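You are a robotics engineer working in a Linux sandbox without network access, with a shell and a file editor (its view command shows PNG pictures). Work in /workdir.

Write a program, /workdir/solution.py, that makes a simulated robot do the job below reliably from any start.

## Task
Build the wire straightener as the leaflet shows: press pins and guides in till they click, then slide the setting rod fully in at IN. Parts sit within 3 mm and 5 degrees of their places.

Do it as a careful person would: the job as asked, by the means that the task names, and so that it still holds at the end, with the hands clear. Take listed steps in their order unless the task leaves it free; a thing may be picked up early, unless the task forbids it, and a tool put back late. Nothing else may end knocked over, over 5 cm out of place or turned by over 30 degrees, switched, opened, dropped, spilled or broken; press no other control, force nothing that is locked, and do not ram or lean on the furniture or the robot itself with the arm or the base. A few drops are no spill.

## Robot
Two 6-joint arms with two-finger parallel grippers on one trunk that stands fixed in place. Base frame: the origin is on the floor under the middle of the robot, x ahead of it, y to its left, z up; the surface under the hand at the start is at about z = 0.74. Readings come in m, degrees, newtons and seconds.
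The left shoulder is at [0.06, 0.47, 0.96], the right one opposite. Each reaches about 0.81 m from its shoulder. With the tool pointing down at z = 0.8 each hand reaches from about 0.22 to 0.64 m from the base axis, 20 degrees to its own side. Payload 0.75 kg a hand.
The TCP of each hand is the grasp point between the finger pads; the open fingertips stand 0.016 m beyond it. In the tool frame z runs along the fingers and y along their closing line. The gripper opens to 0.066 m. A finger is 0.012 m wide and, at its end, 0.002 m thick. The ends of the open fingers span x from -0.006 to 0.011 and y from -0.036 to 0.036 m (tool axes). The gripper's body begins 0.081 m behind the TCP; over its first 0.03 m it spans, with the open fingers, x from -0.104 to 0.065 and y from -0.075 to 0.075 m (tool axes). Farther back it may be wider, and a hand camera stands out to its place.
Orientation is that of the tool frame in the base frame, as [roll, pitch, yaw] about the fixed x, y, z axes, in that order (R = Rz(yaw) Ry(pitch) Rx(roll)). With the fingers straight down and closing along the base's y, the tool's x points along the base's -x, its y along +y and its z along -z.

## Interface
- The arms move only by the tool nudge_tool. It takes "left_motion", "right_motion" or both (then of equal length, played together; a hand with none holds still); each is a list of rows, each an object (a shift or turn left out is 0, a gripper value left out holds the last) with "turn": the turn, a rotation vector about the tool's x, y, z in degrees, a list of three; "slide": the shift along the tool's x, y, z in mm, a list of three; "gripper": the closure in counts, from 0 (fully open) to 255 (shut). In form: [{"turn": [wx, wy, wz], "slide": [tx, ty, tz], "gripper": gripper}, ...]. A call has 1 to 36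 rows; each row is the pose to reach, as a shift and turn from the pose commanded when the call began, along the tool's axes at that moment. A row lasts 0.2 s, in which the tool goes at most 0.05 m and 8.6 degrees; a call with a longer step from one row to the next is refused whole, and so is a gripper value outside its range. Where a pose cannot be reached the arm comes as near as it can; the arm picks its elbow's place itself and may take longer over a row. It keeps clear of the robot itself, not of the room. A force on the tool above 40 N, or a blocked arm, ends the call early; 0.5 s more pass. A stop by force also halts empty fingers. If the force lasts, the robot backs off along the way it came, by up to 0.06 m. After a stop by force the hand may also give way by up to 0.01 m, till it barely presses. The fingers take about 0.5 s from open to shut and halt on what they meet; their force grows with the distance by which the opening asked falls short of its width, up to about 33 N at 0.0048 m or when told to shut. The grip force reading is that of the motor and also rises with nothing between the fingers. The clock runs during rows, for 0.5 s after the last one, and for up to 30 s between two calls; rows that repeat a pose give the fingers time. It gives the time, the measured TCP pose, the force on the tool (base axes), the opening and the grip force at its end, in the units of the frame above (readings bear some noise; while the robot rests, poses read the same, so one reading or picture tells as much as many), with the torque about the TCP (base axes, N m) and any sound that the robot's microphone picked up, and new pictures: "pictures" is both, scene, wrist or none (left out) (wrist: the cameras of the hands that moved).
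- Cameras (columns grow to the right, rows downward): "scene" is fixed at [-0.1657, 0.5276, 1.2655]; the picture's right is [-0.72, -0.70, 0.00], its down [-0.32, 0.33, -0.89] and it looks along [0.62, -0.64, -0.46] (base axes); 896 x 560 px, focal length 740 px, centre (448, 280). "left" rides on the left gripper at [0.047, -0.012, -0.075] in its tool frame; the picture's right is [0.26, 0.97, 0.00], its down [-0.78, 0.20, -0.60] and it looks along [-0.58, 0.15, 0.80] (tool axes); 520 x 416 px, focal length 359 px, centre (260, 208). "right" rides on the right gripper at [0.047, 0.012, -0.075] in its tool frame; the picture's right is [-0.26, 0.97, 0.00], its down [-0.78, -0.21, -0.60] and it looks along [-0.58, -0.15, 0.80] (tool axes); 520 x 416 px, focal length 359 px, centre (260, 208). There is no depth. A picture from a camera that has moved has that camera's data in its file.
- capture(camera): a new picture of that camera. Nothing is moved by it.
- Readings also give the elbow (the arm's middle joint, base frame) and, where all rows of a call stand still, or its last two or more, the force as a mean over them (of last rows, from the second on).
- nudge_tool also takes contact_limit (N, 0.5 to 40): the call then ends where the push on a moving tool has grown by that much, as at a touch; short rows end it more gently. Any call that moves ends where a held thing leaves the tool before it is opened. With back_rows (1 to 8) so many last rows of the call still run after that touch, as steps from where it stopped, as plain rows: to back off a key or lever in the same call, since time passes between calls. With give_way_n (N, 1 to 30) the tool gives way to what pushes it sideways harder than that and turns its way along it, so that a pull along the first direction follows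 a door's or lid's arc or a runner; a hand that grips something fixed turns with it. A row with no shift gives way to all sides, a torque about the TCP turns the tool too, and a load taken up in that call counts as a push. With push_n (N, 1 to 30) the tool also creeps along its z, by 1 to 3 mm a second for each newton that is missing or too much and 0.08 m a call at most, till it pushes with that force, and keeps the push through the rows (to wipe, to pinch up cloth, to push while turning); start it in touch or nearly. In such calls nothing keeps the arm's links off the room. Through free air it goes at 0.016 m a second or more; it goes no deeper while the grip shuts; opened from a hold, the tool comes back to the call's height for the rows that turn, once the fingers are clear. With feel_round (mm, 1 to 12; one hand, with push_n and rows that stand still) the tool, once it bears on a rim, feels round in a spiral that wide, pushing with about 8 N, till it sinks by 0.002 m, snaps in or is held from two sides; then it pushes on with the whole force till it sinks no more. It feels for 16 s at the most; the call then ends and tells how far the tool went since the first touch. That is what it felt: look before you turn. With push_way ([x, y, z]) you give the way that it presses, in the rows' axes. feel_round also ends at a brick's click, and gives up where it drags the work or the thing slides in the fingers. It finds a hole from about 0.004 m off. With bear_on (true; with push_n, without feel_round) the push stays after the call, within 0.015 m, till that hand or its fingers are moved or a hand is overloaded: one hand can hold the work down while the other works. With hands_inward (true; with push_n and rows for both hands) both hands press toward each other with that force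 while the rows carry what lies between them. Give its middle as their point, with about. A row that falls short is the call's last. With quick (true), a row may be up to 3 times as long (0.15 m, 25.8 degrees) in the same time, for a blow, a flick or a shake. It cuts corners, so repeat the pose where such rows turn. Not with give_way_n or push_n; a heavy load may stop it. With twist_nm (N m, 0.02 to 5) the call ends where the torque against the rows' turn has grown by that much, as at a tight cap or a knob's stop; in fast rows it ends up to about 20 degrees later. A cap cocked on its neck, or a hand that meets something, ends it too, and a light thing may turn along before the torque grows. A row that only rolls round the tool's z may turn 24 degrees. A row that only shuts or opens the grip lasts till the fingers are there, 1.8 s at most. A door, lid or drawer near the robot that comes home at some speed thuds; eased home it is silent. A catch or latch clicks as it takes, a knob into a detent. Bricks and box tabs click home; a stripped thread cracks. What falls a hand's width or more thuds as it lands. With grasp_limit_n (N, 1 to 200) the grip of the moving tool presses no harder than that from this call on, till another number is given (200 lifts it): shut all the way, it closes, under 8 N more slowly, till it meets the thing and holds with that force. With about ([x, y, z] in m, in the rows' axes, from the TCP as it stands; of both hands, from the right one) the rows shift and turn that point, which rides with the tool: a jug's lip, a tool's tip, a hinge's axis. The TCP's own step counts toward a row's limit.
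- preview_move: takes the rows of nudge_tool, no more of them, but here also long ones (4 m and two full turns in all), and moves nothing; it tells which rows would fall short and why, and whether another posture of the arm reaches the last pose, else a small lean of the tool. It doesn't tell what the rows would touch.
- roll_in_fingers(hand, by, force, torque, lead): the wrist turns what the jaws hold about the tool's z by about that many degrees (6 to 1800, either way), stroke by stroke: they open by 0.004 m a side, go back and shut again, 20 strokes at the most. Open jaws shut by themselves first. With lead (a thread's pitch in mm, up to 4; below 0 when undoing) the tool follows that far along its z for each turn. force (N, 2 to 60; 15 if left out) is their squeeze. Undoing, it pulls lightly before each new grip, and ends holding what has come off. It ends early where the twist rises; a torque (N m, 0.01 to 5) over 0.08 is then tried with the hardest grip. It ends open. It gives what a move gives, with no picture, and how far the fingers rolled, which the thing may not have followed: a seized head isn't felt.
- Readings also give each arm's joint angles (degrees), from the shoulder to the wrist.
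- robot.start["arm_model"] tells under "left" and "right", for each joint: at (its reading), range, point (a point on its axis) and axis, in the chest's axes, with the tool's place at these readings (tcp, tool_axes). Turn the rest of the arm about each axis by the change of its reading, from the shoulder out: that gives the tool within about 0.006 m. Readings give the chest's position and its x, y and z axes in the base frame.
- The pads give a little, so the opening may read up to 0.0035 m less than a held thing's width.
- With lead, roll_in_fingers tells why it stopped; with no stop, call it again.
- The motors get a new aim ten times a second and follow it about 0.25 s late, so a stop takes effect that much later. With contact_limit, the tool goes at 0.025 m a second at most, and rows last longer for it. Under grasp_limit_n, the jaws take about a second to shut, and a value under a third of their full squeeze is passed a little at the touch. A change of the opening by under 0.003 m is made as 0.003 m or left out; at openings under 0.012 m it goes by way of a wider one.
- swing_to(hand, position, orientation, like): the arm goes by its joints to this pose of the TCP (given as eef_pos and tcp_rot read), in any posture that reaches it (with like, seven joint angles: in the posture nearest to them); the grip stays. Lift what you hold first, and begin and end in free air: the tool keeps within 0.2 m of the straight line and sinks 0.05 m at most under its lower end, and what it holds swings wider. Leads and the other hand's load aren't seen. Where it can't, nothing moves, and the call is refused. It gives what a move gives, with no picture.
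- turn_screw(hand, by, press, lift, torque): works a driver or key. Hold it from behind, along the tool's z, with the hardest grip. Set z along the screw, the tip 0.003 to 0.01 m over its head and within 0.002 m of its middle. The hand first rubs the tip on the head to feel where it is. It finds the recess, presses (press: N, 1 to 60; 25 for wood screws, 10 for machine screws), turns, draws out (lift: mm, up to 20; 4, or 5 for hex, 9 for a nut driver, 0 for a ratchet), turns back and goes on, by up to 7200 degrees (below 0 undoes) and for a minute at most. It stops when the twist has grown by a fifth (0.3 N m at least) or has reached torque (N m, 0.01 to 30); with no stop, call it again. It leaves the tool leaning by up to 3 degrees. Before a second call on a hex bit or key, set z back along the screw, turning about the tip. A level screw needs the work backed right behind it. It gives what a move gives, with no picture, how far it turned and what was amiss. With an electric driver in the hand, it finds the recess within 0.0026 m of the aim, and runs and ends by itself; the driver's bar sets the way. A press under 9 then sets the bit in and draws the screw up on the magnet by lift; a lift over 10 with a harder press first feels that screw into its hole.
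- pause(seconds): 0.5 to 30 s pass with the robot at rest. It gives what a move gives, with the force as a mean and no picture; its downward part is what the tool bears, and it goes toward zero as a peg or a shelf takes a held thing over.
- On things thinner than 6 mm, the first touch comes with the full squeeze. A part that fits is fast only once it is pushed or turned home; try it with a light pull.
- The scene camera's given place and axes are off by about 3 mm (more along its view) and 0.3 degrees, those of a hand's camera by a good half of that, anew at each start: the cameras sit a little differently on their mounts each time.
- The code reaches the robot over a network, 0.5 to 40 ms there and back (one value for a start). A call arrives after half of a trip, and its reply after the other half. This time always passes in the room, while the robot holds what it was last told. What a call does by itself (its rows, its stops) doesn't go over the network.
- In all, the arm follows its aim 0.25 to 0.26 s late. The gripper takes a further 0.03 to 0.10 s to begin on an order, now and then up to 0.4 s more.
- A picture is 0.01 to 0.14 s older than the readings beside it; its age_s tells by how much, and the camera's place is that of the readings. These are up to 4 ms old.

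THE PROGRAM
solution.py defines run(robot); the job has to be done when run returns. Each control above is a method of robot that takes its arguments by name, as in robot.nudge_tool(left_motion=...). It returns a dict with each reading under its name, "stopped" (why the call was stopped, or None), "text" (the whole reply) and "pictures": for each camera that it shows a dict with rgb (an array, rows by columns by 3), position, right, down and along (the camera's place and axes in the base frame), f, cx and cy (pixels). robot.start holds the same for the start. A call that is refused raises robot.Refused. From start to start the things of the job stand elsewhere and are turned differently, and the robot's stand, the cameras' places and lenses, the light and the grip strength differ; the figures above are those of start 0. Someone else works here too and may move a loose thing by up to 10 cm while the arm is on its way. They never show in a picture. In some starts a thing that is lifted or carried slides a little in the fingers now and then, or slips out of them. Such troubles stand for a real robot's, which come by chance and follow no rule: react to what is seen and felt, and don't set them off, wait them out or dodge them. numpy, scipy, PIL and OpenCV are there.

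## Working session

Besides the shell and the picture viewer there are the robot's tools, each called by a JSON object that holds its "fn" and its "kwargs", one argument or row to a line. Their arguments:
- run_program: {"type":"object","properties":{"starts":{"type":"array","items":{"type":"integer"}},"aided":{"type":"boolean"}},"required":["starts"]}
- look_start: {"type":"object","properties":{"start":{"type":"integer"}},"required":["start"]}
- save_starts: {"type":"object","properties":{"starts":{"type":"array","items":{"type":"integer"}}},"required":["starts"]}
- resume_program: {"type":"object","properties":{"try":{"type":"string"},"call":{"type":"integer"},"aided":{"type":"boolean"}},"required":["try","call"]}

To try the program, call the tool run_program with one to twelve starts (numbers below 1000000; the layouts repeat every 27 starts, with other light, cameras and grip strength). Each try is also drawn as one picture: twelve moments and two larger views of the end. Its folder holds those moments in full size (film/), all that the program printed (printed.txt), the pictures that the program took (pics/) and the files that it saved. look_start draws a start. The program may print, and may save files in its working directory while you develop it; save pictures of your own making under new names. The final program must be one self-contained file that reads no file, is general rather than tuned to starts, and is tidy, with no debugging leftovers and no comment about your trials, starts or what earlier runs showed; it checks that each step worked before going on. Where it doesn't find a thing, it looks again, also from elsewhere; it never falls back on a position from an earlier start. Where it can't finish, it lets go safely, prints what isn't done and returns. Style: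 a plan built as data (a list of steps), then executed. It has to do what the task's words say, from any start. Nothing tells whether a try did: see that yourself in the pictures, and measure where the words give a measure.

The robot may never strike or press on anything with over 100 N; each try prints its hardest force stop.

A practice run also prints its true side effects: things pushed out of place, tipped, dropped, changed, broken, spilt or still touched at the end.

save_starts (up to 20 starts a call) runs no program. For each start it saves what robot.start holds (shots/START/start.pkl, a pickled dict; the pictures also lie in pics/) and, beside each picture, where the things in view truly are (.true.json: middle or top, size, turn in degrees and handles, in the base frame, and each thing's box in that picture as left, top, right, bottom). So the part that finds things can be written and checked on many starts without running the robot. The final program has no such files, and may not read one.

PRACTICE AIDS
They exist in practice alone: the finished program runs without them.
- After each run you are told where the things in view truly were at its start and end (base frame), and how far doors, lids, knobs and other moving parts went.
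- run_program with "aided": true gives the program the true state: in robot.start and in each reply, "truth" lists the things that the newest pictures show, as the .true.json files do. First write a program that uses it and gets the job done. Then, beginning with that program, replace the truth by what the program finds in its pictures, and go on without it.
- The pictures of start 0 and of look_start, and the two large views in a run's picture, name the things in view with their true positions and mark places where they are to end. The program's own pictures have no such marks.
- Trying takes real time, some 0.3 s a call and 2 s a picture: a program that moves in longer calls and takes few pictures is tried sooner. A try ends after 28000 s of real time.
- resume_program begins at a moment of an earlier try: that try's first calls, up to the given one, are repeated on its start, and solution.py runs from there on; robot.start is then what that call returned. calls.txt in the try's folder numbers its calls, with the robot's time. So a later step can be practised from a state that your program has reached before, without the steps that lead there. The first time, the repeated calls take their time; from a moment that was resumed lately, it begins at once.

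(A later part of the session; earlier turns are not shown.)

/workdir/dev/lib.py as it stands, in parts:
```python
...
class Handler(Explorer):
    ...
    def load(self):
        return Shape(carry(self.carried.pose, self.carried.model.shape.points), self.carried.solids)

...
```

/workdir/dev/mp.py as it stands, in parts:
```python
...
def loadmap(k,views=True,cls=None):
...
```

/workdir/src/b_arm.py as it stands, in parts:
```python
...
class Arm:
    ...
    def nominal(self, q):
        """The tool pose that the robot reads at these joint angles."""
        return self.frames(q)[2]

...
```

```bash
cd /workdir; cat src/c_view.py; ls runs; ls runs/013_start6 | head -20; cat dev/ov.py dev/mp.py dev/p1.py
```

```text
# ------------------------------------------------------------------ pictures

# Colours against that of the bench: warmth, greenness and the spreads of both.
PAINTS = {"bench": (0.0, 0.0, 0.06, 0.014), "blue": (-0.62, -0.048, 0.11, 0.016),
          "orange": (0.75, -0.14, 0.28, 0.026), "bronze": (0.5, -0.075, 0.25, 0.03),
          "brass": (0.35, 0.05, 0.25, 0.026), "plain": (-0.27, -0.02, 0.12, 0.02),
          "red": (1.0, -0.6, 0.4, 0.2)}
PAINT_NUMBERS = {paint: number for number, paint in enumerate(PAINTS, 1)}


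def sample(image, pixels):
    """Bilinear samples of an image; zero outside it."""
    count = pixels.size // 2
    flat = np.zeros((count + 1024 - count % 1024, 2), np.float32)
    flat[:count] = pixels.reshape(-1, 2)
    values = cv2.remap(image, flat.reshape(-1, 1024, 2), None, cv2.INTER_LINEAR)
    return values.reshape(len(flat), -1)[:count].reshape(pixels.shape[:-1] + image.shape[2:])


def blur(image, sigma):
    return cv2.GaussianBlur(image, (0, 0), sigma)


def grain(tones):
    """Edges as vectors at twice their angle, about one long whatever their contrast."""
    across, down = (cv2.Sobel(tones, -1, *order, scale=0.125) for order in ((1, 0), (0, 1)))
    xx, yy, xy = (cv2.transform(a * b, np.ones((1, 3))) for a, b in
                  ((across, across), (down, down), (across, down)))
    scale = 0.5 * (xx + yy) + 0.5 * cv2.dilate(xx + yy, np.ones((3, 3), np.uint8)) + 0.02 ** 2
    return cv2.merge([(xx - yy) / scale, 2 * xy / scale])


class View:
    """One picture with its camera and with what stood in its way."""

    def __init__(self, picture, pose, arm=None):
        self.rgb = np.ascontiguousarray(picture["rgb"])
        self.focal = float(picture["f"])
        self.centre = np.array([picture["cx"], picture["cy"]]) - 0.5
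        self.size = np.array(self.rgb.shape[1::-1])
        self.pose = pose
        self.arm = arm
        self.joints = None if arm is None else arm.joints.copy()
        self.blockers = []
        self.tint = np.zeros(2)

    @property
    def eye(self):
        return place_of(self.pose)

    def project(self, points, pose=None):
        local = carry(invert(self.pose if pose is None else pose), points)
        return local[..., :2] / np.maximum(local[..., 2:], 1.0) * self.focal + self.centre

    def shows(self, points, others=(), border=3):
        """Which points lie in the picture with nothing in front of them."""
        pixels = self.project(points)
        seen = ((pixels > border) & (pixels < self.size - 1 - border)).all(-1)
        if not seen.any():
            return seen
        middle = points[seen].mean(0)
        extent = length(points[seen] - middle).max()
        ray = self.eye - middle
        for solids, grow in ((self.blockers, 0.7), (others, -0.3)):
            for solid in solids:
                along = np.clip((solid.centre - middle) @ ray / (ray @ ray), 0, 1)
                if length(solid.centre - middle - along * ray) < solid.radius + extent + 1:
                    seen[seen] = ~solid.hides(self.eye, points[seen], grow)
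        return seen

    def normals(self, points, tangents, pose=None):
        """Pixels of edge points and the directions across the edge there."""
        pixels = self.project(points, pose)
        along = unit(self.project(points + 0.1 * tangents, pose) - pixels)
        return pixels, np.stack([along[..., 1], -along[..., 0]], -1)

    @cached_property
    def marks(self):
        """How much each pixel looks like a thin white line on blue."""
        smooth = blur(self.rgb.astype(np.float32), 0.8)
        ground = cv2.morphologyEx(smooth, cv2.MORPH_OPEN, np.ones((7, 7), np.uint8))
        blue = (ground[..., 2] + 5) > 1.15 * (ground[..., 0] + 5)
        return np.minimum(np.log((smooth[..., 0] + 8) / (ground[..., 0] + 8)), 0.8) * blue

    @cached_property
    def tones(self):
        """Brightness and two colour contrasts, which shade changes little."""
        red, green, blue = cv2.split(cv2.log(blur(self.rgb.astype(np.float32), 0.7) + 20.0))
        return cv2.merge([(red + green + blue) / 3, blur(2 * (red - blue), 0.6), blur(2 * green - red - blue, 0.6)])

    @cached_property
    def hues(self):
        """Warmth and greenness at half size."""
        red, green, blue = cv2.split(cv2.log(cv2.pyrDown(self.rgb.astype(np.float32)) + 6.0))
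        return cv2.merge([red - blue, green - 0.6 * red - 0.4 * blue])

    @cached_property
    def paints(self):
        """The number of the likeliest paint at half size; zero where the robot is in the way."""
        table = np.array(list(PAINTS.values()), np.float32)
        misfit = ((self.hues - self.tint.astype(np.float32))[:, :, None] - table[:, :2]) / table[:, 2:]
        paints = 1 + (3 * np.log1p((misfit ** 2).sum(-1) / 4) + np.log(table[:, 2:].prod(-1))).argmin(-1)
        rows, columns = np.mgrid[4:self.size[1]:8, 4:self.size[0]:8]
        rays = np.stack([columns - self.centre[0], rows - self.centre[1], 0 * rows + self.focal], -1)
        ends = carry(self.pose, 1000.0 * unit(rays.reshape(-1, 3)))
        hidden = np.any([solid.hides(self.eye, ends, 1.0) for solid in self.blockers], 0)
        hidden = cv2.resize(hidden.reshape(rows.shape).astype(np.uint8), paints.shape[::-1])
        return (paints * (hidden == 0)).astype(np.uint8)

    def paint_at(self, points):
        return sample(self.paints, np.rint(self.project(points) / 2))

    @cached_property
    def grains(self):
        """The picture's edges at full, half and quarter size."""
        half = cv2.pyrDown(self.tones)
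        return [grain(blur(self.tones, 0.6)), grain(half), grain(cv2.pyrDown(half))]

    def agreement(self, pixels, normals, slack=0.0):
        """How well the picture's edges run across these normals, within `slack` pixels or so."""
        level = int(slack > 2.0) + int(slack > 4.0)
        seen, wanted = sample(self.grains[level], pixels / 2 ** level), doubled(normals)
        return seen[..., 0] * wanted[..., 0] + seen[..., 1] * wanted[..., 1]

    def edge_search(self, pixels, normals, reach):
        """Offsets to the clearest edge near each pixel, and how well it runs as expected."""
        offsets = np.arange(-reach - 0.5, reach + 0.6, 0.5)
        places = pixels[:, None] + offsets[:, None] * normals[:, None]
        tones = sample(self.tones, places + 0.5 * normals[:, None]) - sample(self.tones, places - 0.5 * normals[:, None])
        offset, height = crest(length(tones), offsets, np.exp(-0.8 * (offsets / reach) ** 2))
        return offset, (height > 0) * self.agreement(pixels + offset[:, None] * normals, normals)

    def forget(self):
        """Frees the images derived from the picture."""
        for name in ("marks", "tones", "grains", "hues", "paints"):
            self.__dict__.pop(name, None)


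class Plan:
    """A level grid over the bench, with a border so that patterns may reach past its ends."""

    def __init__(self, xs, ys, step, border):
        self.step, self.border = step, int(border / step) + 1
        margin = self.border * step
        self.xs, self.ys = (np.arange(low - margin, high + margin, step) for low, high in (xs, ys))

    def points(self, z):
        return lattice(self.xs, self.ys, [z]).reshape(len(self.xs), len(self.ys), 3)

    def match(self, image, pattern, yaws, weights=None):
        """The best mean that a flat pattern of points collects from an image, and its (x, y, yaw)."""
        weights = np.ones(len(pattern)) if weights is None else weights
        rows, columns = np.array(image.shape) - 2 * self.border
        best = (-np.inf, None)
        for yaw in yaws:
            cells = np.rint(carry(turn(Z, yaw), pattern[:, :3])[:, :2] / self.step).astype(int)
            total = np.zeros((rows, columns), np.float32)
            for (i, j), weight in zip(cells + self.border, weights / len(pattern)):
                cv2.scaleAdd(image[i:i + rows, j:j + columns], weight, total, total)
            i, j = np.unravel_index(total.argmax(), total.shape)
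            if total[i, j] > best[0]:
                best = (total[i, j], (self.xs[i + self.border], self.ys[j + self.border], yaw))
        return best


def doubled(directions):
    """Unit vectors at twice the angle, which are the same for opposite directions."""
    x, y = directions[..., 0], directions[..., 1]
    return np.stack([x * x - y * y, 2 * x * y], -1)


def crest(profiles, offsets, liking=None):
    """Place and height of the highest crest in each profile; height zero where there is none."""
    inner = profiles[:, 1:-1]
    crests = np.where((inner >= profiles[:, :-2]) & (inner > profiles[:, 2:]), inner, 0.0)
    best = (crests if liking is None else crests * liking[1:-1]).argmax(1)
    rows = np.arange(len(profiles))
    before, top, after = (profiles[rows, best + k] for k in range(3))
    between = 0.5 * (before - after) / np.minimum(before - 2 * top + after, -1e-9)
    return offsets[best + 1] + np.clip(between, -1, 1) * (offsets[1] - offsets[0]), crests[rows, best]


def circle(x, y, z, radius, count):
    """Points and tangents of a level circle."""
    angle = (np.arange(count) + 0.5) * 2 * np.pi / count
    cos, sin, zero = np.cos(angle), np.sin(angle), np.zeros(count)
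    return np.stack([x + radius * cos, y + radius * sin, z + zero, -sin, cos, zero], -1)


def line(a, b, count):
    """Points and tangents of a straight edge, clear of its ends."""
    a, b = np.array(a, float), np.array(b, float)
    points = a + (np.arange(count)[:, None] + 0.7) / (count + 0.4) * (b - a)
    return np.hstack([points, np.tile(unit(b - a), (count, 1))])


def rectangle(x, y, z, half_x, half_y, step):
    corners = [(x + i * half_x, y + j * half_y, z) for i, j in ((1, 1), (-1, 1), (-1, -1), (1, -1))]
    return np.vstack([line(a, b, max(2, round(length(np.subtract(a, b)) / step)))
                      for a, b in zip(corners, corners[1:] + corners[:1])])


def posed(pose, edges):
    """Points and tangents of edges, carried by a pose."""
    return carry(pose, edges[:, :3]), edges[:, 3:6] @ np.swapaxes(pose[..., :3, :3], -1, -2)

003_start8
004_start6
005_start14
005_start21
005_start6
005_start9
006_start9
007_start21
007_start6
008_start0
008_start1
008_start10
008_start16
008_start20
008_start25
008_start4
008_start7
008_start8
009_start25
010_start10
011_start10
012_start29
012_start30
012_start32
012_start33
012_start36
012_start38
012_start39
012_start40
012_start41
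013_start13
013_start6
014_start13
015_start13
calls.pkl
calls.txt
film
film.png
lib.py
log.txt
map.pkl
ov
pics
printed.txt
solution.py
import sys,pickle,cv2,numpy as np,glob
# ov.py RUN n[:r] ... ; r=0 whole picture
d=glob.glob('/workdir/runs/%s*'%sys.argv[1])[0]; ims=[]; S=416
for a in sys.argv[2:]:
    n,r=(list(map(int,a.split(':')))+[70])[:2]; tag,jpg,uv,ok,c=pickle.load(open(d+'/ov/%04d.pkl'%n,'rb')); im=cv2.imdecode(jpg,1)
    if r==0: c=np.array(im.shape[1::-1])/2; r=im.shape[1]/2
    s=S/2/r; im=cv2.warpAffine(im,np.array([[s,0,(r-c[0])*s],[0,s,(r-c[1])*s]]),(S,S),flags=cv2.INTER_CUBIC)
    for p,g in zip((uv-c+r)*s,ok): cv2.circle(im,(int(round(p[0])),int(round(p[1]))),1,(0,255,0) if g else (255,0,255),-1)
    cv2.putText(im,'%d %s'%(n,tag),(3,15),0,.55,(0,255,255),2); ims.append(im)
k=min(4,len(ims)); ims+=[ims[0]*0]*(-len(ims)%k); cv2.imwrite('/workdir/dbg/a.png',np.vstack([np.hstack(ims[i:i+k]) for i in range(0,len(ims),k)]))
from m1 import *
import lib
MODELS={m.name:m for m in list(KIT)+[STATION,LEAFLET,STAND,BED]}
def scene_of(L):
    sc=Scene(np.array([P for n,P in L if n=='tray']))
    for n,P in L:
        if n in('station','leaflet','stand','bed'): setattr(sc,n,Thing(MODELS[n],P))
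        elif n!='tray': sc.loose.append(Thing(MODELS[n],P))
    return sc
def maps():
    out={}
    for f in sorted(glob.glob('/workdir/runs/*/map.pkl')): out.setdefault(int(f.split('start')[1].split('/')[0])%27,f)
    for s in STARTS: out.setdefault(s,None)
    return dict(sorted(out.items()))
def loadmap(k,views=True,cls=None):
    f=maps()[k] if isinstance(k,int) else k
    if f is None:
        rig,c,V,truth=load(k); e=(cls or Explorer)(rig.robot); e.scene=scene_of(pickle.load(open(f'../dbg/map_{k}.pkl','rb')))
        for a,b in zip(e.arms,rig.arms): a.errors=b.errors; a.joints=PARKED.copy()
        import f1; f1.tint(V,e.scene.middle); return e,V
    d=pickle.load(open(f,'rb')); e=(cls or Explorer)(FakeRobot(d['start'])); e.scene=scene_of(d['things']); V=[]
    for a,er in zip(e.arms,d['errors']): a.errors=er; a.joints=PARKED.copy()
    for i,q,P,png,fo,ce,bl in d['views'] if views else ():
        v=View(dict(rgb=cv2.imdecode(png,1),f=fo,cx=ce[0]+.5,cy=ce[1]+.5),P,None if i is None else e.arms[i]); v.joints=q; v.blockers=[Solid(*b) for b in bl]; v.tint=d['tints'][2 if i is None else i]; V.append(v)
    return e,V
def ov2(view,model,pose,r,s,others=()):
    im=overlay(view,Model('',[],drawn(line((0,0,0),(0,0,.1),1),-UP)),pose,r,s); e=sighted(model,pose,view,others); uv,n=view.normals(*posed(pose,e)); off,cl=view.edge_search(uv,n,1.5); c=view.project(place_of(pose)[None])[0]
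    for p,g in zip((uv-c+r)*s,(cl>.25)&(abs(off)<1)): cv2.circle(im,(int(round(p[0])),int(round(p[1]))),1,(0,255,0) if g else (255,0,255),-1)
    return im
from mp import *
import sys
for k in list(map(int,sys.argv[1:])) or maps():
    e,_=loadmap(k,False); sc=e.scene; pl=Planner(e.arms,sc); out=[]; t0=time.time()
    for seat in seats(sc.bed.pose):
        for n in range(4):
            try: m=pl.plan(seat)
            except Setback as s: out.append('!%s!'%s); sc.loose.remove([t for t in sc.loose if t.model is seat.model][0]); sc.fitted[seat]=seat.pose; break
            out.append('%s%s%s%.0f/%.0f'%(m.thing.model.name[0],m.arm.hand[0].upper(),('' if m.final else '>')+'*'*(pl.least==NO),angle_between((m.thing.pose@m.approach)[:3,2],-UP),m.worth))
            if m.final: sc.loose.remove(m.thing); sc.fitted[seat]=seat.pose; break
            m.thing.pose=m.goal
    print(k,'%.0fs'%(time.time()-t0),sum('>' in o for o in out),' '.join(out),flush=True)
```

```bash
cd /workdir; grep -E "MOVE|LANDED|SEEN|CHECK|down|DONE|SETBACK|MISSING|STOPPED|heard" runs/013_start6/log.txt | cut -c1-170
```

```text
MOVE bush [50.  17.2] left [483.4 103.4 749.7] final worth 18.0 tilt 40
  LANDED bush (0, 0) False [-0.1  0.2 -1.8] tilt 40
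  SEEN [-0.8  0.7 -1.8]
  LANDED bush (0, 0) True [-0.6 -0.2 -2.7] tilt 41
  SEEN [-0.7  0.5 -2.2]
  down [-0.6 -0.1 -2.9] [0.3, 1.1, 1.0]
  CHECK bush [-0.2  0.2 -0.7 -0.4 -1.  -0. ] 0.62 69
DONE bush -0.70 0
MOVE bush [ 0.  17.2] left [430.3 140.1 750.2] final worth 18.8 tilt 30
  LANDED bush (0, 0) True [-0.2  0.8 -4.1] tilt 28
  SEEN [ 4.1 -3.3 -6.7]
  LANDED bush (0, 0) True [-0.2  0.3 -4. ] tilt 25
  SEEN [ 1.9 -1.2 -5.2]
  LANDED bush (1.2, 0) True [-0.5  1.6 -4.3] tilt 18
  SEEN [ 1.4 -0.9 -4.9]
  down [-0.5  1.6 -4.3] [-9.0, 7.0, 2.2]
  CHECK bush [-0.1  0.2 -0.3 -0.  -1.3 -0. ] 0.72 68
DONE bush -0.33 0
MOVE bush [-50.   17.2] left [414.4 327.3 750. ] final worth 19.3 tilt 15
  LANDED bush (0, 0) True [ 1.  -0.4 -2.7] tilt 14
  SEEN [ 0.6  0.2 -2. ]
  down [ 0.8 -0.2 -2.5] [-9.2, 7.9, 3.0]
  CHECK bush [ 0.1  0.2 -0.5 -0.1  0.2 -0. ] 0.72 53
DONE bush -0.51 0
MOVE bush [ 25.  -17.2] left [351.4 328.2 750. ] final worth 19.0 tilt 25
  LANDED bush (0, 0) False [ 1.2 -0.1 -0.8] tilt 22
  SEEN [ 1.  -0.1  0.1]
  LANDED bush (0, 0) False [ 0.  -0.1 -2.5] tilt 22
  SEEN [ 0.2  0.2 -2.1]
  LANDED bush (1.2, 0) False [ 0.6  0.5 -2.1] tilt 22
  SEEN [-0.4  0.7 -1.8]
  LANDED bush (-1.2, 0) False [0.1 0.4 0.3] tilt 20
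  SEEN [ 1.4 -0.3 -0.1]
  LANDED bush (0, 1.2) True [ 1.   1.6 -3. ] tilt 16
  SEEN [ 0.7  0.2 -2.9]
  down [ 1.   1.6 -3. ] [5.7, -5.3, 5.8]
  CHECK bush [-0.4 -0.  -1.1  0.  -0.4  0. ] 0.70 54
DONE bush -1.10 0
MOVE bush [-25.  -17.2] left [544.9 328.3 747.2] final worth 15.5 tilt 60
  LANDED bush (0, 0) False [-0.9  0.7 -1.7] tilt 30
  SEEN [-0.8  0.3 -1.2]
  LANDED bush (0, 0) False [-1.6  1.3 -0.5] tilt 30
  SEEN [-2.   1.8  0.1]
  LANDED bush (1.2, 0) True [-0.5  0.6 -2.9] tilt 30
  SEEN [-0.1 -1.6 -3.1]
  down [-0.5  0.6 -2.9] [-4.6, 3.1, 4.2]
  CHECK bush [ 0.1  0.4 -0.6  0.   0.9 -0. ] 0.67 66
DONE bush -0.61 0
MOVE roller [50.  17.2] left [562.4 241.8 763.7] final worth 14.5 tilt 41
  LANDED roller (0, 0) False [-0.3 -0.1 -1. ] tilt 40
  SEEN [-0.3  0.3 -0.9]
  LANDED roller (0, 0) True [-1.2  1.  -5.7] tilt 40
  SEEN [-1.2  1.2 -5.2]
  down [ -0.4   0.3 -13.4] [-4.8, 2.7, 4.8]
  CHECK roller [-0.1 -0.1  0.8  0.2 -1.6  0. ] 0.81 79
DONE roller 0.84 0
MOVE roller [ 0.  17.2] left [505.4 179.1 763.4] final worth 15.4 tilt 29
  LANDED roller (0, 0) False [-2.1  0.5 -0.7] tilt 31
  SEEN [-2.2  0.7 -0.4]
  LANDED roller (0, 0) False [ 0.  -0.3 -2.2] tilt 30
  SEEN [-0.1  0.2 -1.9]
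  LANDED roller (1.2, 0) True [-1.6  2.2 -5. ] tilt 30
  SEEN [-0.9  1.4 -4.9]
  down [ -0.5   1.3 -11.9] [2.7, -3.4, 3.1]
  CHECK roller [-0.  -0.1  0.   1.1 -1.6  0. ] 0.78 78
DONE roller 0.01 0
MOVE roller [-50.   17.2] left [636.  204.  763.5] final worth 15.0 tilt 21
  LANDED roller (0, 0) False [ 0.1  0.5 -0.3] tilt 19
  SEEN [ 0.3  0.4 -0.3]
  LANDED roller (0, 0) False [0.4 0.7 0.2] tilt 19
  SEEN [0.4 0.7 0.3]
  LANDED roller (1.2, 0) False [0.4 1.1 0.8] tilt 19
  SEEN [0.3 2.3 1. ]
  LANDED roller (-1.2, 0) False [-0.2  1.3  0. ] tilt 19
  SEEN [0.3 0.1 0. ]
  LANDED roller (0, 1.2) False [ 1.5  0.1 -0.5] tilt 19
  SEEN [ 0.5  0.1 -0.3]
  LANDED roller (0, -1.2) False [-0.9  1.1  0.8] tilt 19
  SEEN [0.4 1.5 1. ]
  LANDED roller (2, 1) False [1.5 0.2 0.9] tilt 19
  SEEN [-0.6  1.6  1.1]
  LANDED roller (-2, -1) True [-1.8  2.6 -4.7] tilt 19
  SEEN [ 0.1  1.1 -4.6]
  down [ -1.3   1.5 -12. ] [-6.7, 2.2, 2.6]
  CHECK roller [-0.  -0.4  0.5 -0.3 -0.3  0. ] 0.79 71
DONE roller 0.46 0
MOVE roller [ 25.  -17.2] left [636.2 324.  747.3] final worth 14.2 tilt 29
  LANDED roller (0, 0) False [-0.1  0.8 -0.6] tilt 27
  SEEN [ 0.3  0.8 -0.5]
  LANDED roller (0, 0) False [-0.2  0.8 -0.5] tilt 27
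  SEEN [-0.1  0.8 -0.2]
  LANDED roller (1.2, 0) False [-0.5  0.8  1. ] tilt 28
  SEEN [-1.6  1.1  1.2]
  LANDED roller (-1.2, 0) True [-2.   1.  -4.1] tilt 29
  SEEN [-0.7  0.8 -3.9]
  down [ -1.3   0.5 -14.6] [-5.3, 8.2, 2.1]
  CHECK roller [-0.6  0.   1.1  0.4 -1.  -0. ] 0.85 67
DONE roller 1.13 0
MOVE roller [-25.  -17.2] left [632.3 118.2 747.3] final worth 13.1 tilt 34
  LANDED roller (0, 0) False [-0.3  0.4 -0.7] tilt 35
  SEEN [-0.3  0.5 -0.4]
  LANDED roller (0, 0) True [-1.7  1.3 -5.1] tilt 35
  SEEN [-1.5  1.3 -5.1]
  LANDED roller (1.2, 0) False [ 0.4 -0.   1. ] tilt 35
  SEEN [-0.5  0.2  1. ]
  LANDED roller (-1.2, 0) False [-0.8 -1.3 -0.2] tilt 35
  SEEN [ 0.4 -1.3 -0.2]
  LANDED roller (0, 1.2) False [ 1.  -1.4 -1.3] tilt 35
  SEEN [ 1.  -2.5 -1.1]
  LANDED roller (0, -1.2) False [ 0.1 -2.2  0.1] tilt 35
  SEEN [ 0.4 -0.6  0.3]
  LANDED roller (2, 1) False [ 1.3 -0.2  0.7] tilt 35
  SEEN [-0.7 -0.7  0.7]
  LANDED roller (-2, -1) False [-1.3 -3.3 -1.7] tilt 35
  SEEN [ 0.9 -2.6 -1.2]
SETBACK the roller does not go in
```

```bash
cd /workdir; grep -l feel_round runs/*/solution.py dev/*.py 2>/dev/null; grep -l push_n runs/*/solution.py dev/*.py 2>/dev/null; ls runs/; sed -n 1,60p runs/013_start6/log.txt | cut -c1-150
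```

```text
003_start8
004_start6
005_start14
005_start21
005_start6
005_start9
006_start9
007_start21
007_start6
008_start0
008_start1
008_start10
008_start16
008_start20
008_start25
008_start4
008_start7
008_start8
009_start25
010_start10
011_start10
012_start29
012_start30
012_start32
012_start33
012_start36
012_start38
012_start39
012_start40
012_start41
013_start13
013_start6
014_start13
015_start13
   search [515.  181.5 766. ] 0.91 roller 0.69 339
   search [554.  238.5 766. ] 0.90 roller 0.70 335
   search [632.  196.5 766. ] 0.89 roller 0.71 367
   search [ 485.  -136.5  766. ] 0.87 pin 0.76 247
   search [431.  142.5 750. ] 0.85 bush 0.73 325
   search [626.  106.5 750. ] 0.85 roller 0.78 382
   search [629.  313.5 750. ] 0.83 roller 0.79 319
   search [ 473.  -202.5  766. ] 0.83 pin 0.76 241
   search [470.  -34.5 750. ] 0.80 pin 0.65 311
   search [542.  328.5 750. ] 0.79 bush 0.68 262
   search [308.  -19.5 750. ] 0.79 pin 0.71 278
   search [485.  106.5 750. ] 0.79 bush 0.85 326
   search [ 551.  -241.5  766. ] 0.76 guide 0.66 435
   search [413.  325.5 750. ] 0.76 bush 0.73 259
   search [ 338.  -130.5  750. ] 0.70 pin 0.71 225
   search [ 608.  -157.5  766. ] 0.69 guide 0.60 369
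   search [353.  331.5 750. ] 0.57 bush 0.81 172
MAP missing [0, 0, 0, 0, 0] bed [542.2  43.3 762. ] -89.99
MOVE bush [50.  17.2] left [483.4 103.4 749.7] final worth 18.0 tilt 40
  refit bush [ 0.2 -0.8 -0.5] 0.76 80
      #1 c27
    track [-3.4 -1.7 -0. ]
    track [-0.4  0.5 -0.9]
    track [-0.7  0.2  0.3]
    settle [-0.7  0.2  0.3]
  gripped 15.1 of 16.0 from 36.0 [-0.7  0.2  0.3]
  gauge [ 1.1 -0.2  0.2 -0.   0.8 -0. ] 0.62 62
      #2 c33
  gauge [-0.1 -0.1 -0.  -0.  -0.6 -0. ] 0.58 64
      #3 c34
  bed [ 0.1 -0.2 -0.6  0.   0.2  0.3] 0.94 23
      #4 c34
  gauge [-0.1  0.1  0.1 -0.7  0.2 -0.6] 0.63 61
      #5 c35
  bed [ 0.3 -0.4 -0.2  0.1  0.4  0.2] 0.86 35
      #6 c35
    aim [ 0.8 -2.2] -0.7 1.1
    aim [-0.3 -1.1] 0.0 0.2
    aim [ 0.3 -0.1] -0.3 0.2
    aim [0.1 1.2] -0.7 0.4
    aim [0.5 0.5] -0.1 0.2
    aim [ 0.2 -1.4] 0.0 0.3
    aim [1.5 0.5] -2.4 0.5
    aim [0.7 0.3] -3.6 0.6
    aim [-0.9  0.8] -5.2 1.2
    aim [-0.9 -1. ] -4.8 0.9
    sink 7.7 lag -0.56 [-3.1, 3.6, 1.5]
    sink 7.9 lag -0.39 [1.6, -2.4, 1.5]
    sink 6.2 lag -0.17 [-1.8, 1.7, 1.8]
    sink 3.6 lag -0.17 [-0.9, 0.5, 2.7]
    sink 1.6 lag -0.12 [-4.1, 3.9, 3.0]
    sink 1.4 lag 0.05 [-2.5, 3.9, 3.8]
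    sink 1.2 lag 0.23 [-3.6, 4.5, 6.7]
    sink 0.8 lag 0.37 [-2.3, 2.4, 5.8]
  LANDED bush (0, 0) False [-0.1  0.2 -1.8] tilt 40
  gauge [-0.3  0.2  0.4  0.  -2.1  0. ] 0.60 62
      #7 c53
  bed [ 0.7 -0.1 -0.8  0.1  0.2  0.1] 0.90 31
      #8 c53
  SEEN [-0.8  0.7 -1.8]
```

```bash
cd /workdir; grep -n "MOVE" runs/013_start6/log.txt; awk 'NR>=640 && NR<=740' runs/013_start6/log.txt | cut -c1-120
```

```text
19:MOVE bush [50.  17.2] left [483.4 103.4 749.7] final worth 18.0 tilt 40
84:MOVE bush [ 0.  17.2] left [430.3 140.1 750.2] final worth 18.8 tilt 30
165:MOVE bush [-50.   17.2] left [414.4 327.3 750. ] final worth 19.3 tilt 15
215:MOVE bush [ 25.  -17.2] left [351.4 328.2 750. ] final worth 19.0 tilt 25
353:MOVE bush [-25.  -17.2] left [544.9 328.3 747.2] final worth 15.5 tilt 60
447:MOVE roller [50.  17.2] left [562.4 241.8 763.7] final worth 14.5 tilt 41
515:MOVE roller [ 0.  17.2] left [505.4 179.1 763.4] final worth 15.4 tilt 29
599:MOVE roller [-50.   17.2] left [636.  204.  763.5] final worth 15.0 tilt 21
790:MOVE roller [ 25.  -17.2] left [636.2 324.  747.3] final worth 14.2 tilt 29
899:MOVE roller [-25.  -17.2] left [632.3 118.2 747.3] final worth 13.1 tilt 34
    sink 4.6 lag -0.44 [2.9, -1.4, 1.5]
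    sink 4.0 lag -0.14 [-9.6, 7.2, 1.7]
    sink 3.9 lag 0.00 [-0.8, 0.6, 2.5]
    sink 3.4 lag 0.22 [-0.2, 1.1, 4.5]
    sink 2.8 lag 0.45 [-7.4, 5.6, 5.5]
  LANDED roller (0, 0) False [0.4 0.7 0.2] tilt 19
  gauge [-0.1  0.   0.   0.  -0.   0. ] 0.75 68
      #129 c415
  bed [-0.1 -0.  -1.1  0.  -0.5  0.3] 0.70 191
      #130 c415
  SEEN [0.4 0.7 0.3]
  gauge [ 0.1 -0.1 -0.   0.1  0.1  0. ] 0.75 68
      #131 c417
  bed [ 0.   0.3 -0.6  0.  -0.6  0.4] 0.67 191
      #132 c417
    aim [ 2.5 -0.4] -3.4 0.8
    aim [-0.8  0.5] -5.0 0.8
    aim [-1.   0.6] -5.0 0.9
    aim [1.1 0. ] -4.7 0.5
    aim [0.3 0.3] -5.1 0.6
    sink 5.6 lag -0.09 [2.4, -1.0, 1.9]
    sink 4.6 lag 0.06 [-0.9, 0.0, 1.7]
    sink 3.4 lag 0.27 [1.3, -1.1, 4.2]
    sink 3.4 lag 0.46 [-7.8, 5.5, 6.0]
  LANDED roller (1.2, 0) False [0.4 1.1 0.8] tilt 19
  gauge [ 0.1 -0.  -0.   0.3 -0.   0.1] 0.75 69
      #133 c425
  bed [ 0.1  0.  -0.8  0.1 -0.5  0.3] 0.69 190
      #134 c425
  SEEN [0.3 2.3 1. ]
  gauge [ 0.  -0.1 -0.1  0.3  0.1  0.1] 0.76 69
      #135 c427
  bed [ 0.   0.1 -0.7  0.  -0.5  0.3] 0.70 186
      #136 c427
    aim [ 1.5 -5.1] -4.4 0.7
    aim [ 0.6 -1. ] -3.8 0.4
    aim [0.  0.8] -5.2 0.8
    aim [0. 1.] -5.2 0.8
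    aim [-0.5  0.6] -5.2 0.8
    aim [-1.  -0.4] -4.8 0.7
    aim [-1.  -1.3] -4.6 0.6
    aim [ 0.2 -0.4] -4.4 0.5
    sink 3.7 lag -0.02 [3.0, -1.8, 1.9]
    sink 3.0 lag 0.19 [0.5, 0.3, 4.1]
    sink 2.6 lag 0.42 [0.3, 0.2, 4.1]
  LANDED roller (-1.2, 0) False [-0.2  1.3  0. ] tilt 19
  gauge [-0.1  0.   0.1  0.1 -0.1  0. ] 0.76 69
      #137 c437
  bed [-0.1  0.  -0.8 -0.  -0.5  0.3] 0.71 203
      #138 c437
  SEEN [0.3 0.1 0. ]
  gauge [ 0.  -0.  -0.  -0.   0.1 -0. ] 0.73 68
      #139 c439
  bed [-0.2 -0.  -0.6  0.1 -0.5  0.3] 0.68 187
      #140 c439
    aim [ 0.7 -1.9] -2.5 0.5
    aim [ 0. -1.] -2.6 0.3
    aim [-1.   0.3] -3.2 0.6
    aim [-0.6  0.3] -2.9 0.5
    aim [-0.5  0.4] -2.8 0.5
    aim [0.8 0.1] -1.3 0.6
    aim [0.2 0.4] -1.6 0.5
    sink 3.0 lag -0.65 [3.6, -1.9, 1.3]
    sink 2.6 lag -0.43 [10.9, -7.5, 1.4]
    sink 2.5 lag -0.20 [8.1, -4.9, 3.5]
    sink 2.8 lag 0.04 [-4.9, 4.2, 3.1]
    sink 2.6 lag 0.25 [4.1, -2.3, 3.4]
    sink 2.1 lag 0.45 [-5.4, 3.0, 6.1]
  LANDED roller (0, 1.2) False [ 1.5  0.1 -0.5] tilt 19
  gauge [-0.1  0.   0.   0.  -0.1  0. ] 0.79 69
      #141 c451
  bed [ 0.2 -0.1 -0.7 -0.1 -0.6  0.3] 0.69 203
      #142 c451
  SEEN [ 0.5  0.1 -0.3]
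  gauge [ 0.1 -0.  -0.  -0.1  0.2 -0. ] 0.72 68
      #143 c453
  bed [ 0.3 -0.  -0.5  0.1 -0.6  0.3] 0.68 193
      #144 c453
    aim [ 3.3 -0.2] -2.2 0.5
    aim [ 0.9 -1.8] -4.3 0.3
    aim [-1.9 -0.5] -7.6 1.1
    aim [-1.2 -0.7] -6.8 0.8
    aim [ 0.5 -1.1] -0.7 0.6
    aim [ 1.8 -1.9] -1.1 0.4
    aim [ 0.9 -0.2] -0.6 0.3
    aim [-1.8 -1.3] -0.8 0.4
    aim [ 0.4 -0.8] -0.5 0.3
    aim [1.1 0. ] -0.7 0.1
    sink 4.0 lag -0.56 [5.3, -3.4, 0.6]
    sink 3.4 lag -0.25 [-4.6, 3.0, 2.5]
    sink 3.6 lag -0.05 [-0.4, -0.5, 2.8]
    sink 3.3 lag 0.12 [-4.4, 3.6, 5.7]
    sink 3.4 lag 0.34 [-0.7, 0.0, 5.7]
  LANDED roller (0, -1.2) False [-0.9  1.1  0.8] tilt 19
  gauge [-0.   0.   0.1  0.1  0.2  0. ] 0.72 69
      #145 c468
  bed [ 0.3 -0.2 -0.7  0.1 -0.6  0.3] 0.68 192
      #146 c468
  SEEN [0.4 1.5 1. ]
  gauge [ 0.  -0.  -0.   0.1 -0.1  0. ] 0.72 68
      #147 c470
```

```bash
cd /workdir/dev; export OMP_NUM_THREADS=1 OPENBLAS_NUM_THREADS=1; cat > r1.py <<'E'
import pickle,numpy as np,glob
np.set_printoptions(linewidth=200,suppress=True,precision=3)
from mp import *
for f in ['../runs/013_start6','../runs/013_start13']:
    C=pickle.load(open(f+'/calls.pkl','rb')); e,_=loadmap(f+'/map.pkl',False)
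    for hand in('left','right'):
        c=[x for x in C if x[0]==hand]
        if len(c)<20: continue
        q=np.array([x[5] for x in c]); cmd=np.array([x[4][-1] for x in c]); tau=np.array([x[6] for x in c]); lag=q-cmd
        a=e.arms[hand=='right']
        print(f,hand,len(c))
        for j in range(6):
            # gravity-like terms
            q1=np.radians(q[:,1]+a.crook); q12=np.radians(q[:,1]+q[:,2]); T=a.nominal(q); tz=T[:,:3,2]; rad=np.stack([np.cos(np.radians(a.sign*q[:,0])),np.sin(np.radians(a.sign*q[:,0]))],-1); out=(tz[:,:2]*rad).sum(-1); side=tz[:,0]*-rad[:,1]+tz[:,1]*rad[:,0]
            for name,A in (('plain',np.c_[tau[:,j],np.ones(len(q))]),('grav',np.c_[tau[:,j],np.ones(len(q)),np.sin(q1),np.sin(q12),out,side])):
                w=np.ones(len(q))
                for it in range(5):
                    x=np.linalg.lstsq(A*w[:,None],lag[:,j]*w,rcond=None)[0]; r=lag[:,j]-A@x; s=1.48*np.median(abs(r)); w=1/np.sqrt(1+(r/(2*s))**2)
                print('  j',j,name,x,'K %.2f'%(1/x[0]),'sd %.3f'%s,'lag sd %.2f'%lag[:,j].std())
E
python r1.py
```

```text
../runs/013_start6 left 663
  j 0 plain [ 0.02 -0.03] K 54.65 sd 0.134 lag sd 0.14
  j 0 grav [ 0.02 -0.08 -0.21  0.24  0.07  0.06] K 51.52 sd 0.130 lag sd 0.14
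  j 1 plain [0.31 0.94] K 3.26 sd 0.665 lag sd 0.81
  j 1 grav [ 0.31  0.38 -0.61  1.1   0.33 -0.03] K 3.26 sd 0.653 lag sd 0.81
  j 2 plain [0.12 0.67] K 8.15 sd 0.340 lag sd 0.44
  j 2 grav [ 0.13 -0.21  0.45  0.49  0.1   0.33] K 7.86 sd 0.322 lag sd 0.44
  j 3 plain [ 0.53 -0.2 ] K 1.89 sd 0.281 lag sd 0.31
  j 3 grav [ 0.47 -0.93  0.12  0.78 -0.24  0.37] K 2.13 sd 0.221 lag sd 0.31
  j 4 plain [0.03 0.02] K 31.91 sd 0.318 lag sd 0.32
  j 4 grav [ 0.03  0.2  -0.16 -0.07  0.08 -0.26] K 31.38 sd 0.308 lag sd 0.32
  j 5 plain [ 0.3  -0.01] K 3.38 sd 0.229 lag sd 0.28
  j 5 grav [ 0.24  0.12  0.41 -0.55  0.01  0.14] K 4.14 sd 0.231 lag sd 0.28
../runs/013_start13 right 122
  j 0 plain [-0.05  0.32] K -18.27 sd 0.278 lag sd 0.26
  j 0 grav [-0.05  2.57  0.04 -2.84  0.56 -0.8 ] K -20.17 sd 0.155 lag sd 0.26
  j 1 plain [ 0.63 -0.87] K 1.58 sd 1.642 lag sd 1.49
  j 1 grav [  0.5  -21.21   1.95  22.41  -2.61   5.46] K 1.98 sd 1.040 lag sd 1.49
  j 2 plain [0.18 1.06] K 5.45 sd 0.879 lag sd 0.82
  j 2 grav [  0.18  11.16  -1.11 -10.84   1.26  -2.39] K 5.45 sd 0.482 lag sd 0.82
  j 3 plain [0.65 0.62] K 1.54 sd 0.545 lag sd 0.48
  j 3 grav [ 0.47  4.77 -0.42 -4.86  0.9  -1.97] K 2.14 sd 0.297 lag sd 0.48
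  j 4 plain [-0.09  1.37] K -11.45 sd 1.002 lag sd 0.90
  j 4 grav [-0.06  7.38 -0.37 -7.45  1.95 -2.89] K -15.42 sd 0.597 lag sd 0.90
  j 5 plain [-0.77 -0.27] K -1.29 sd 0.293 lag sd 0.31
  j 5 grav [-0.23 -1.94  0.18  1.84 -0.14  0.66] K -4.40 sd 0.246 lag sd 0.31
```

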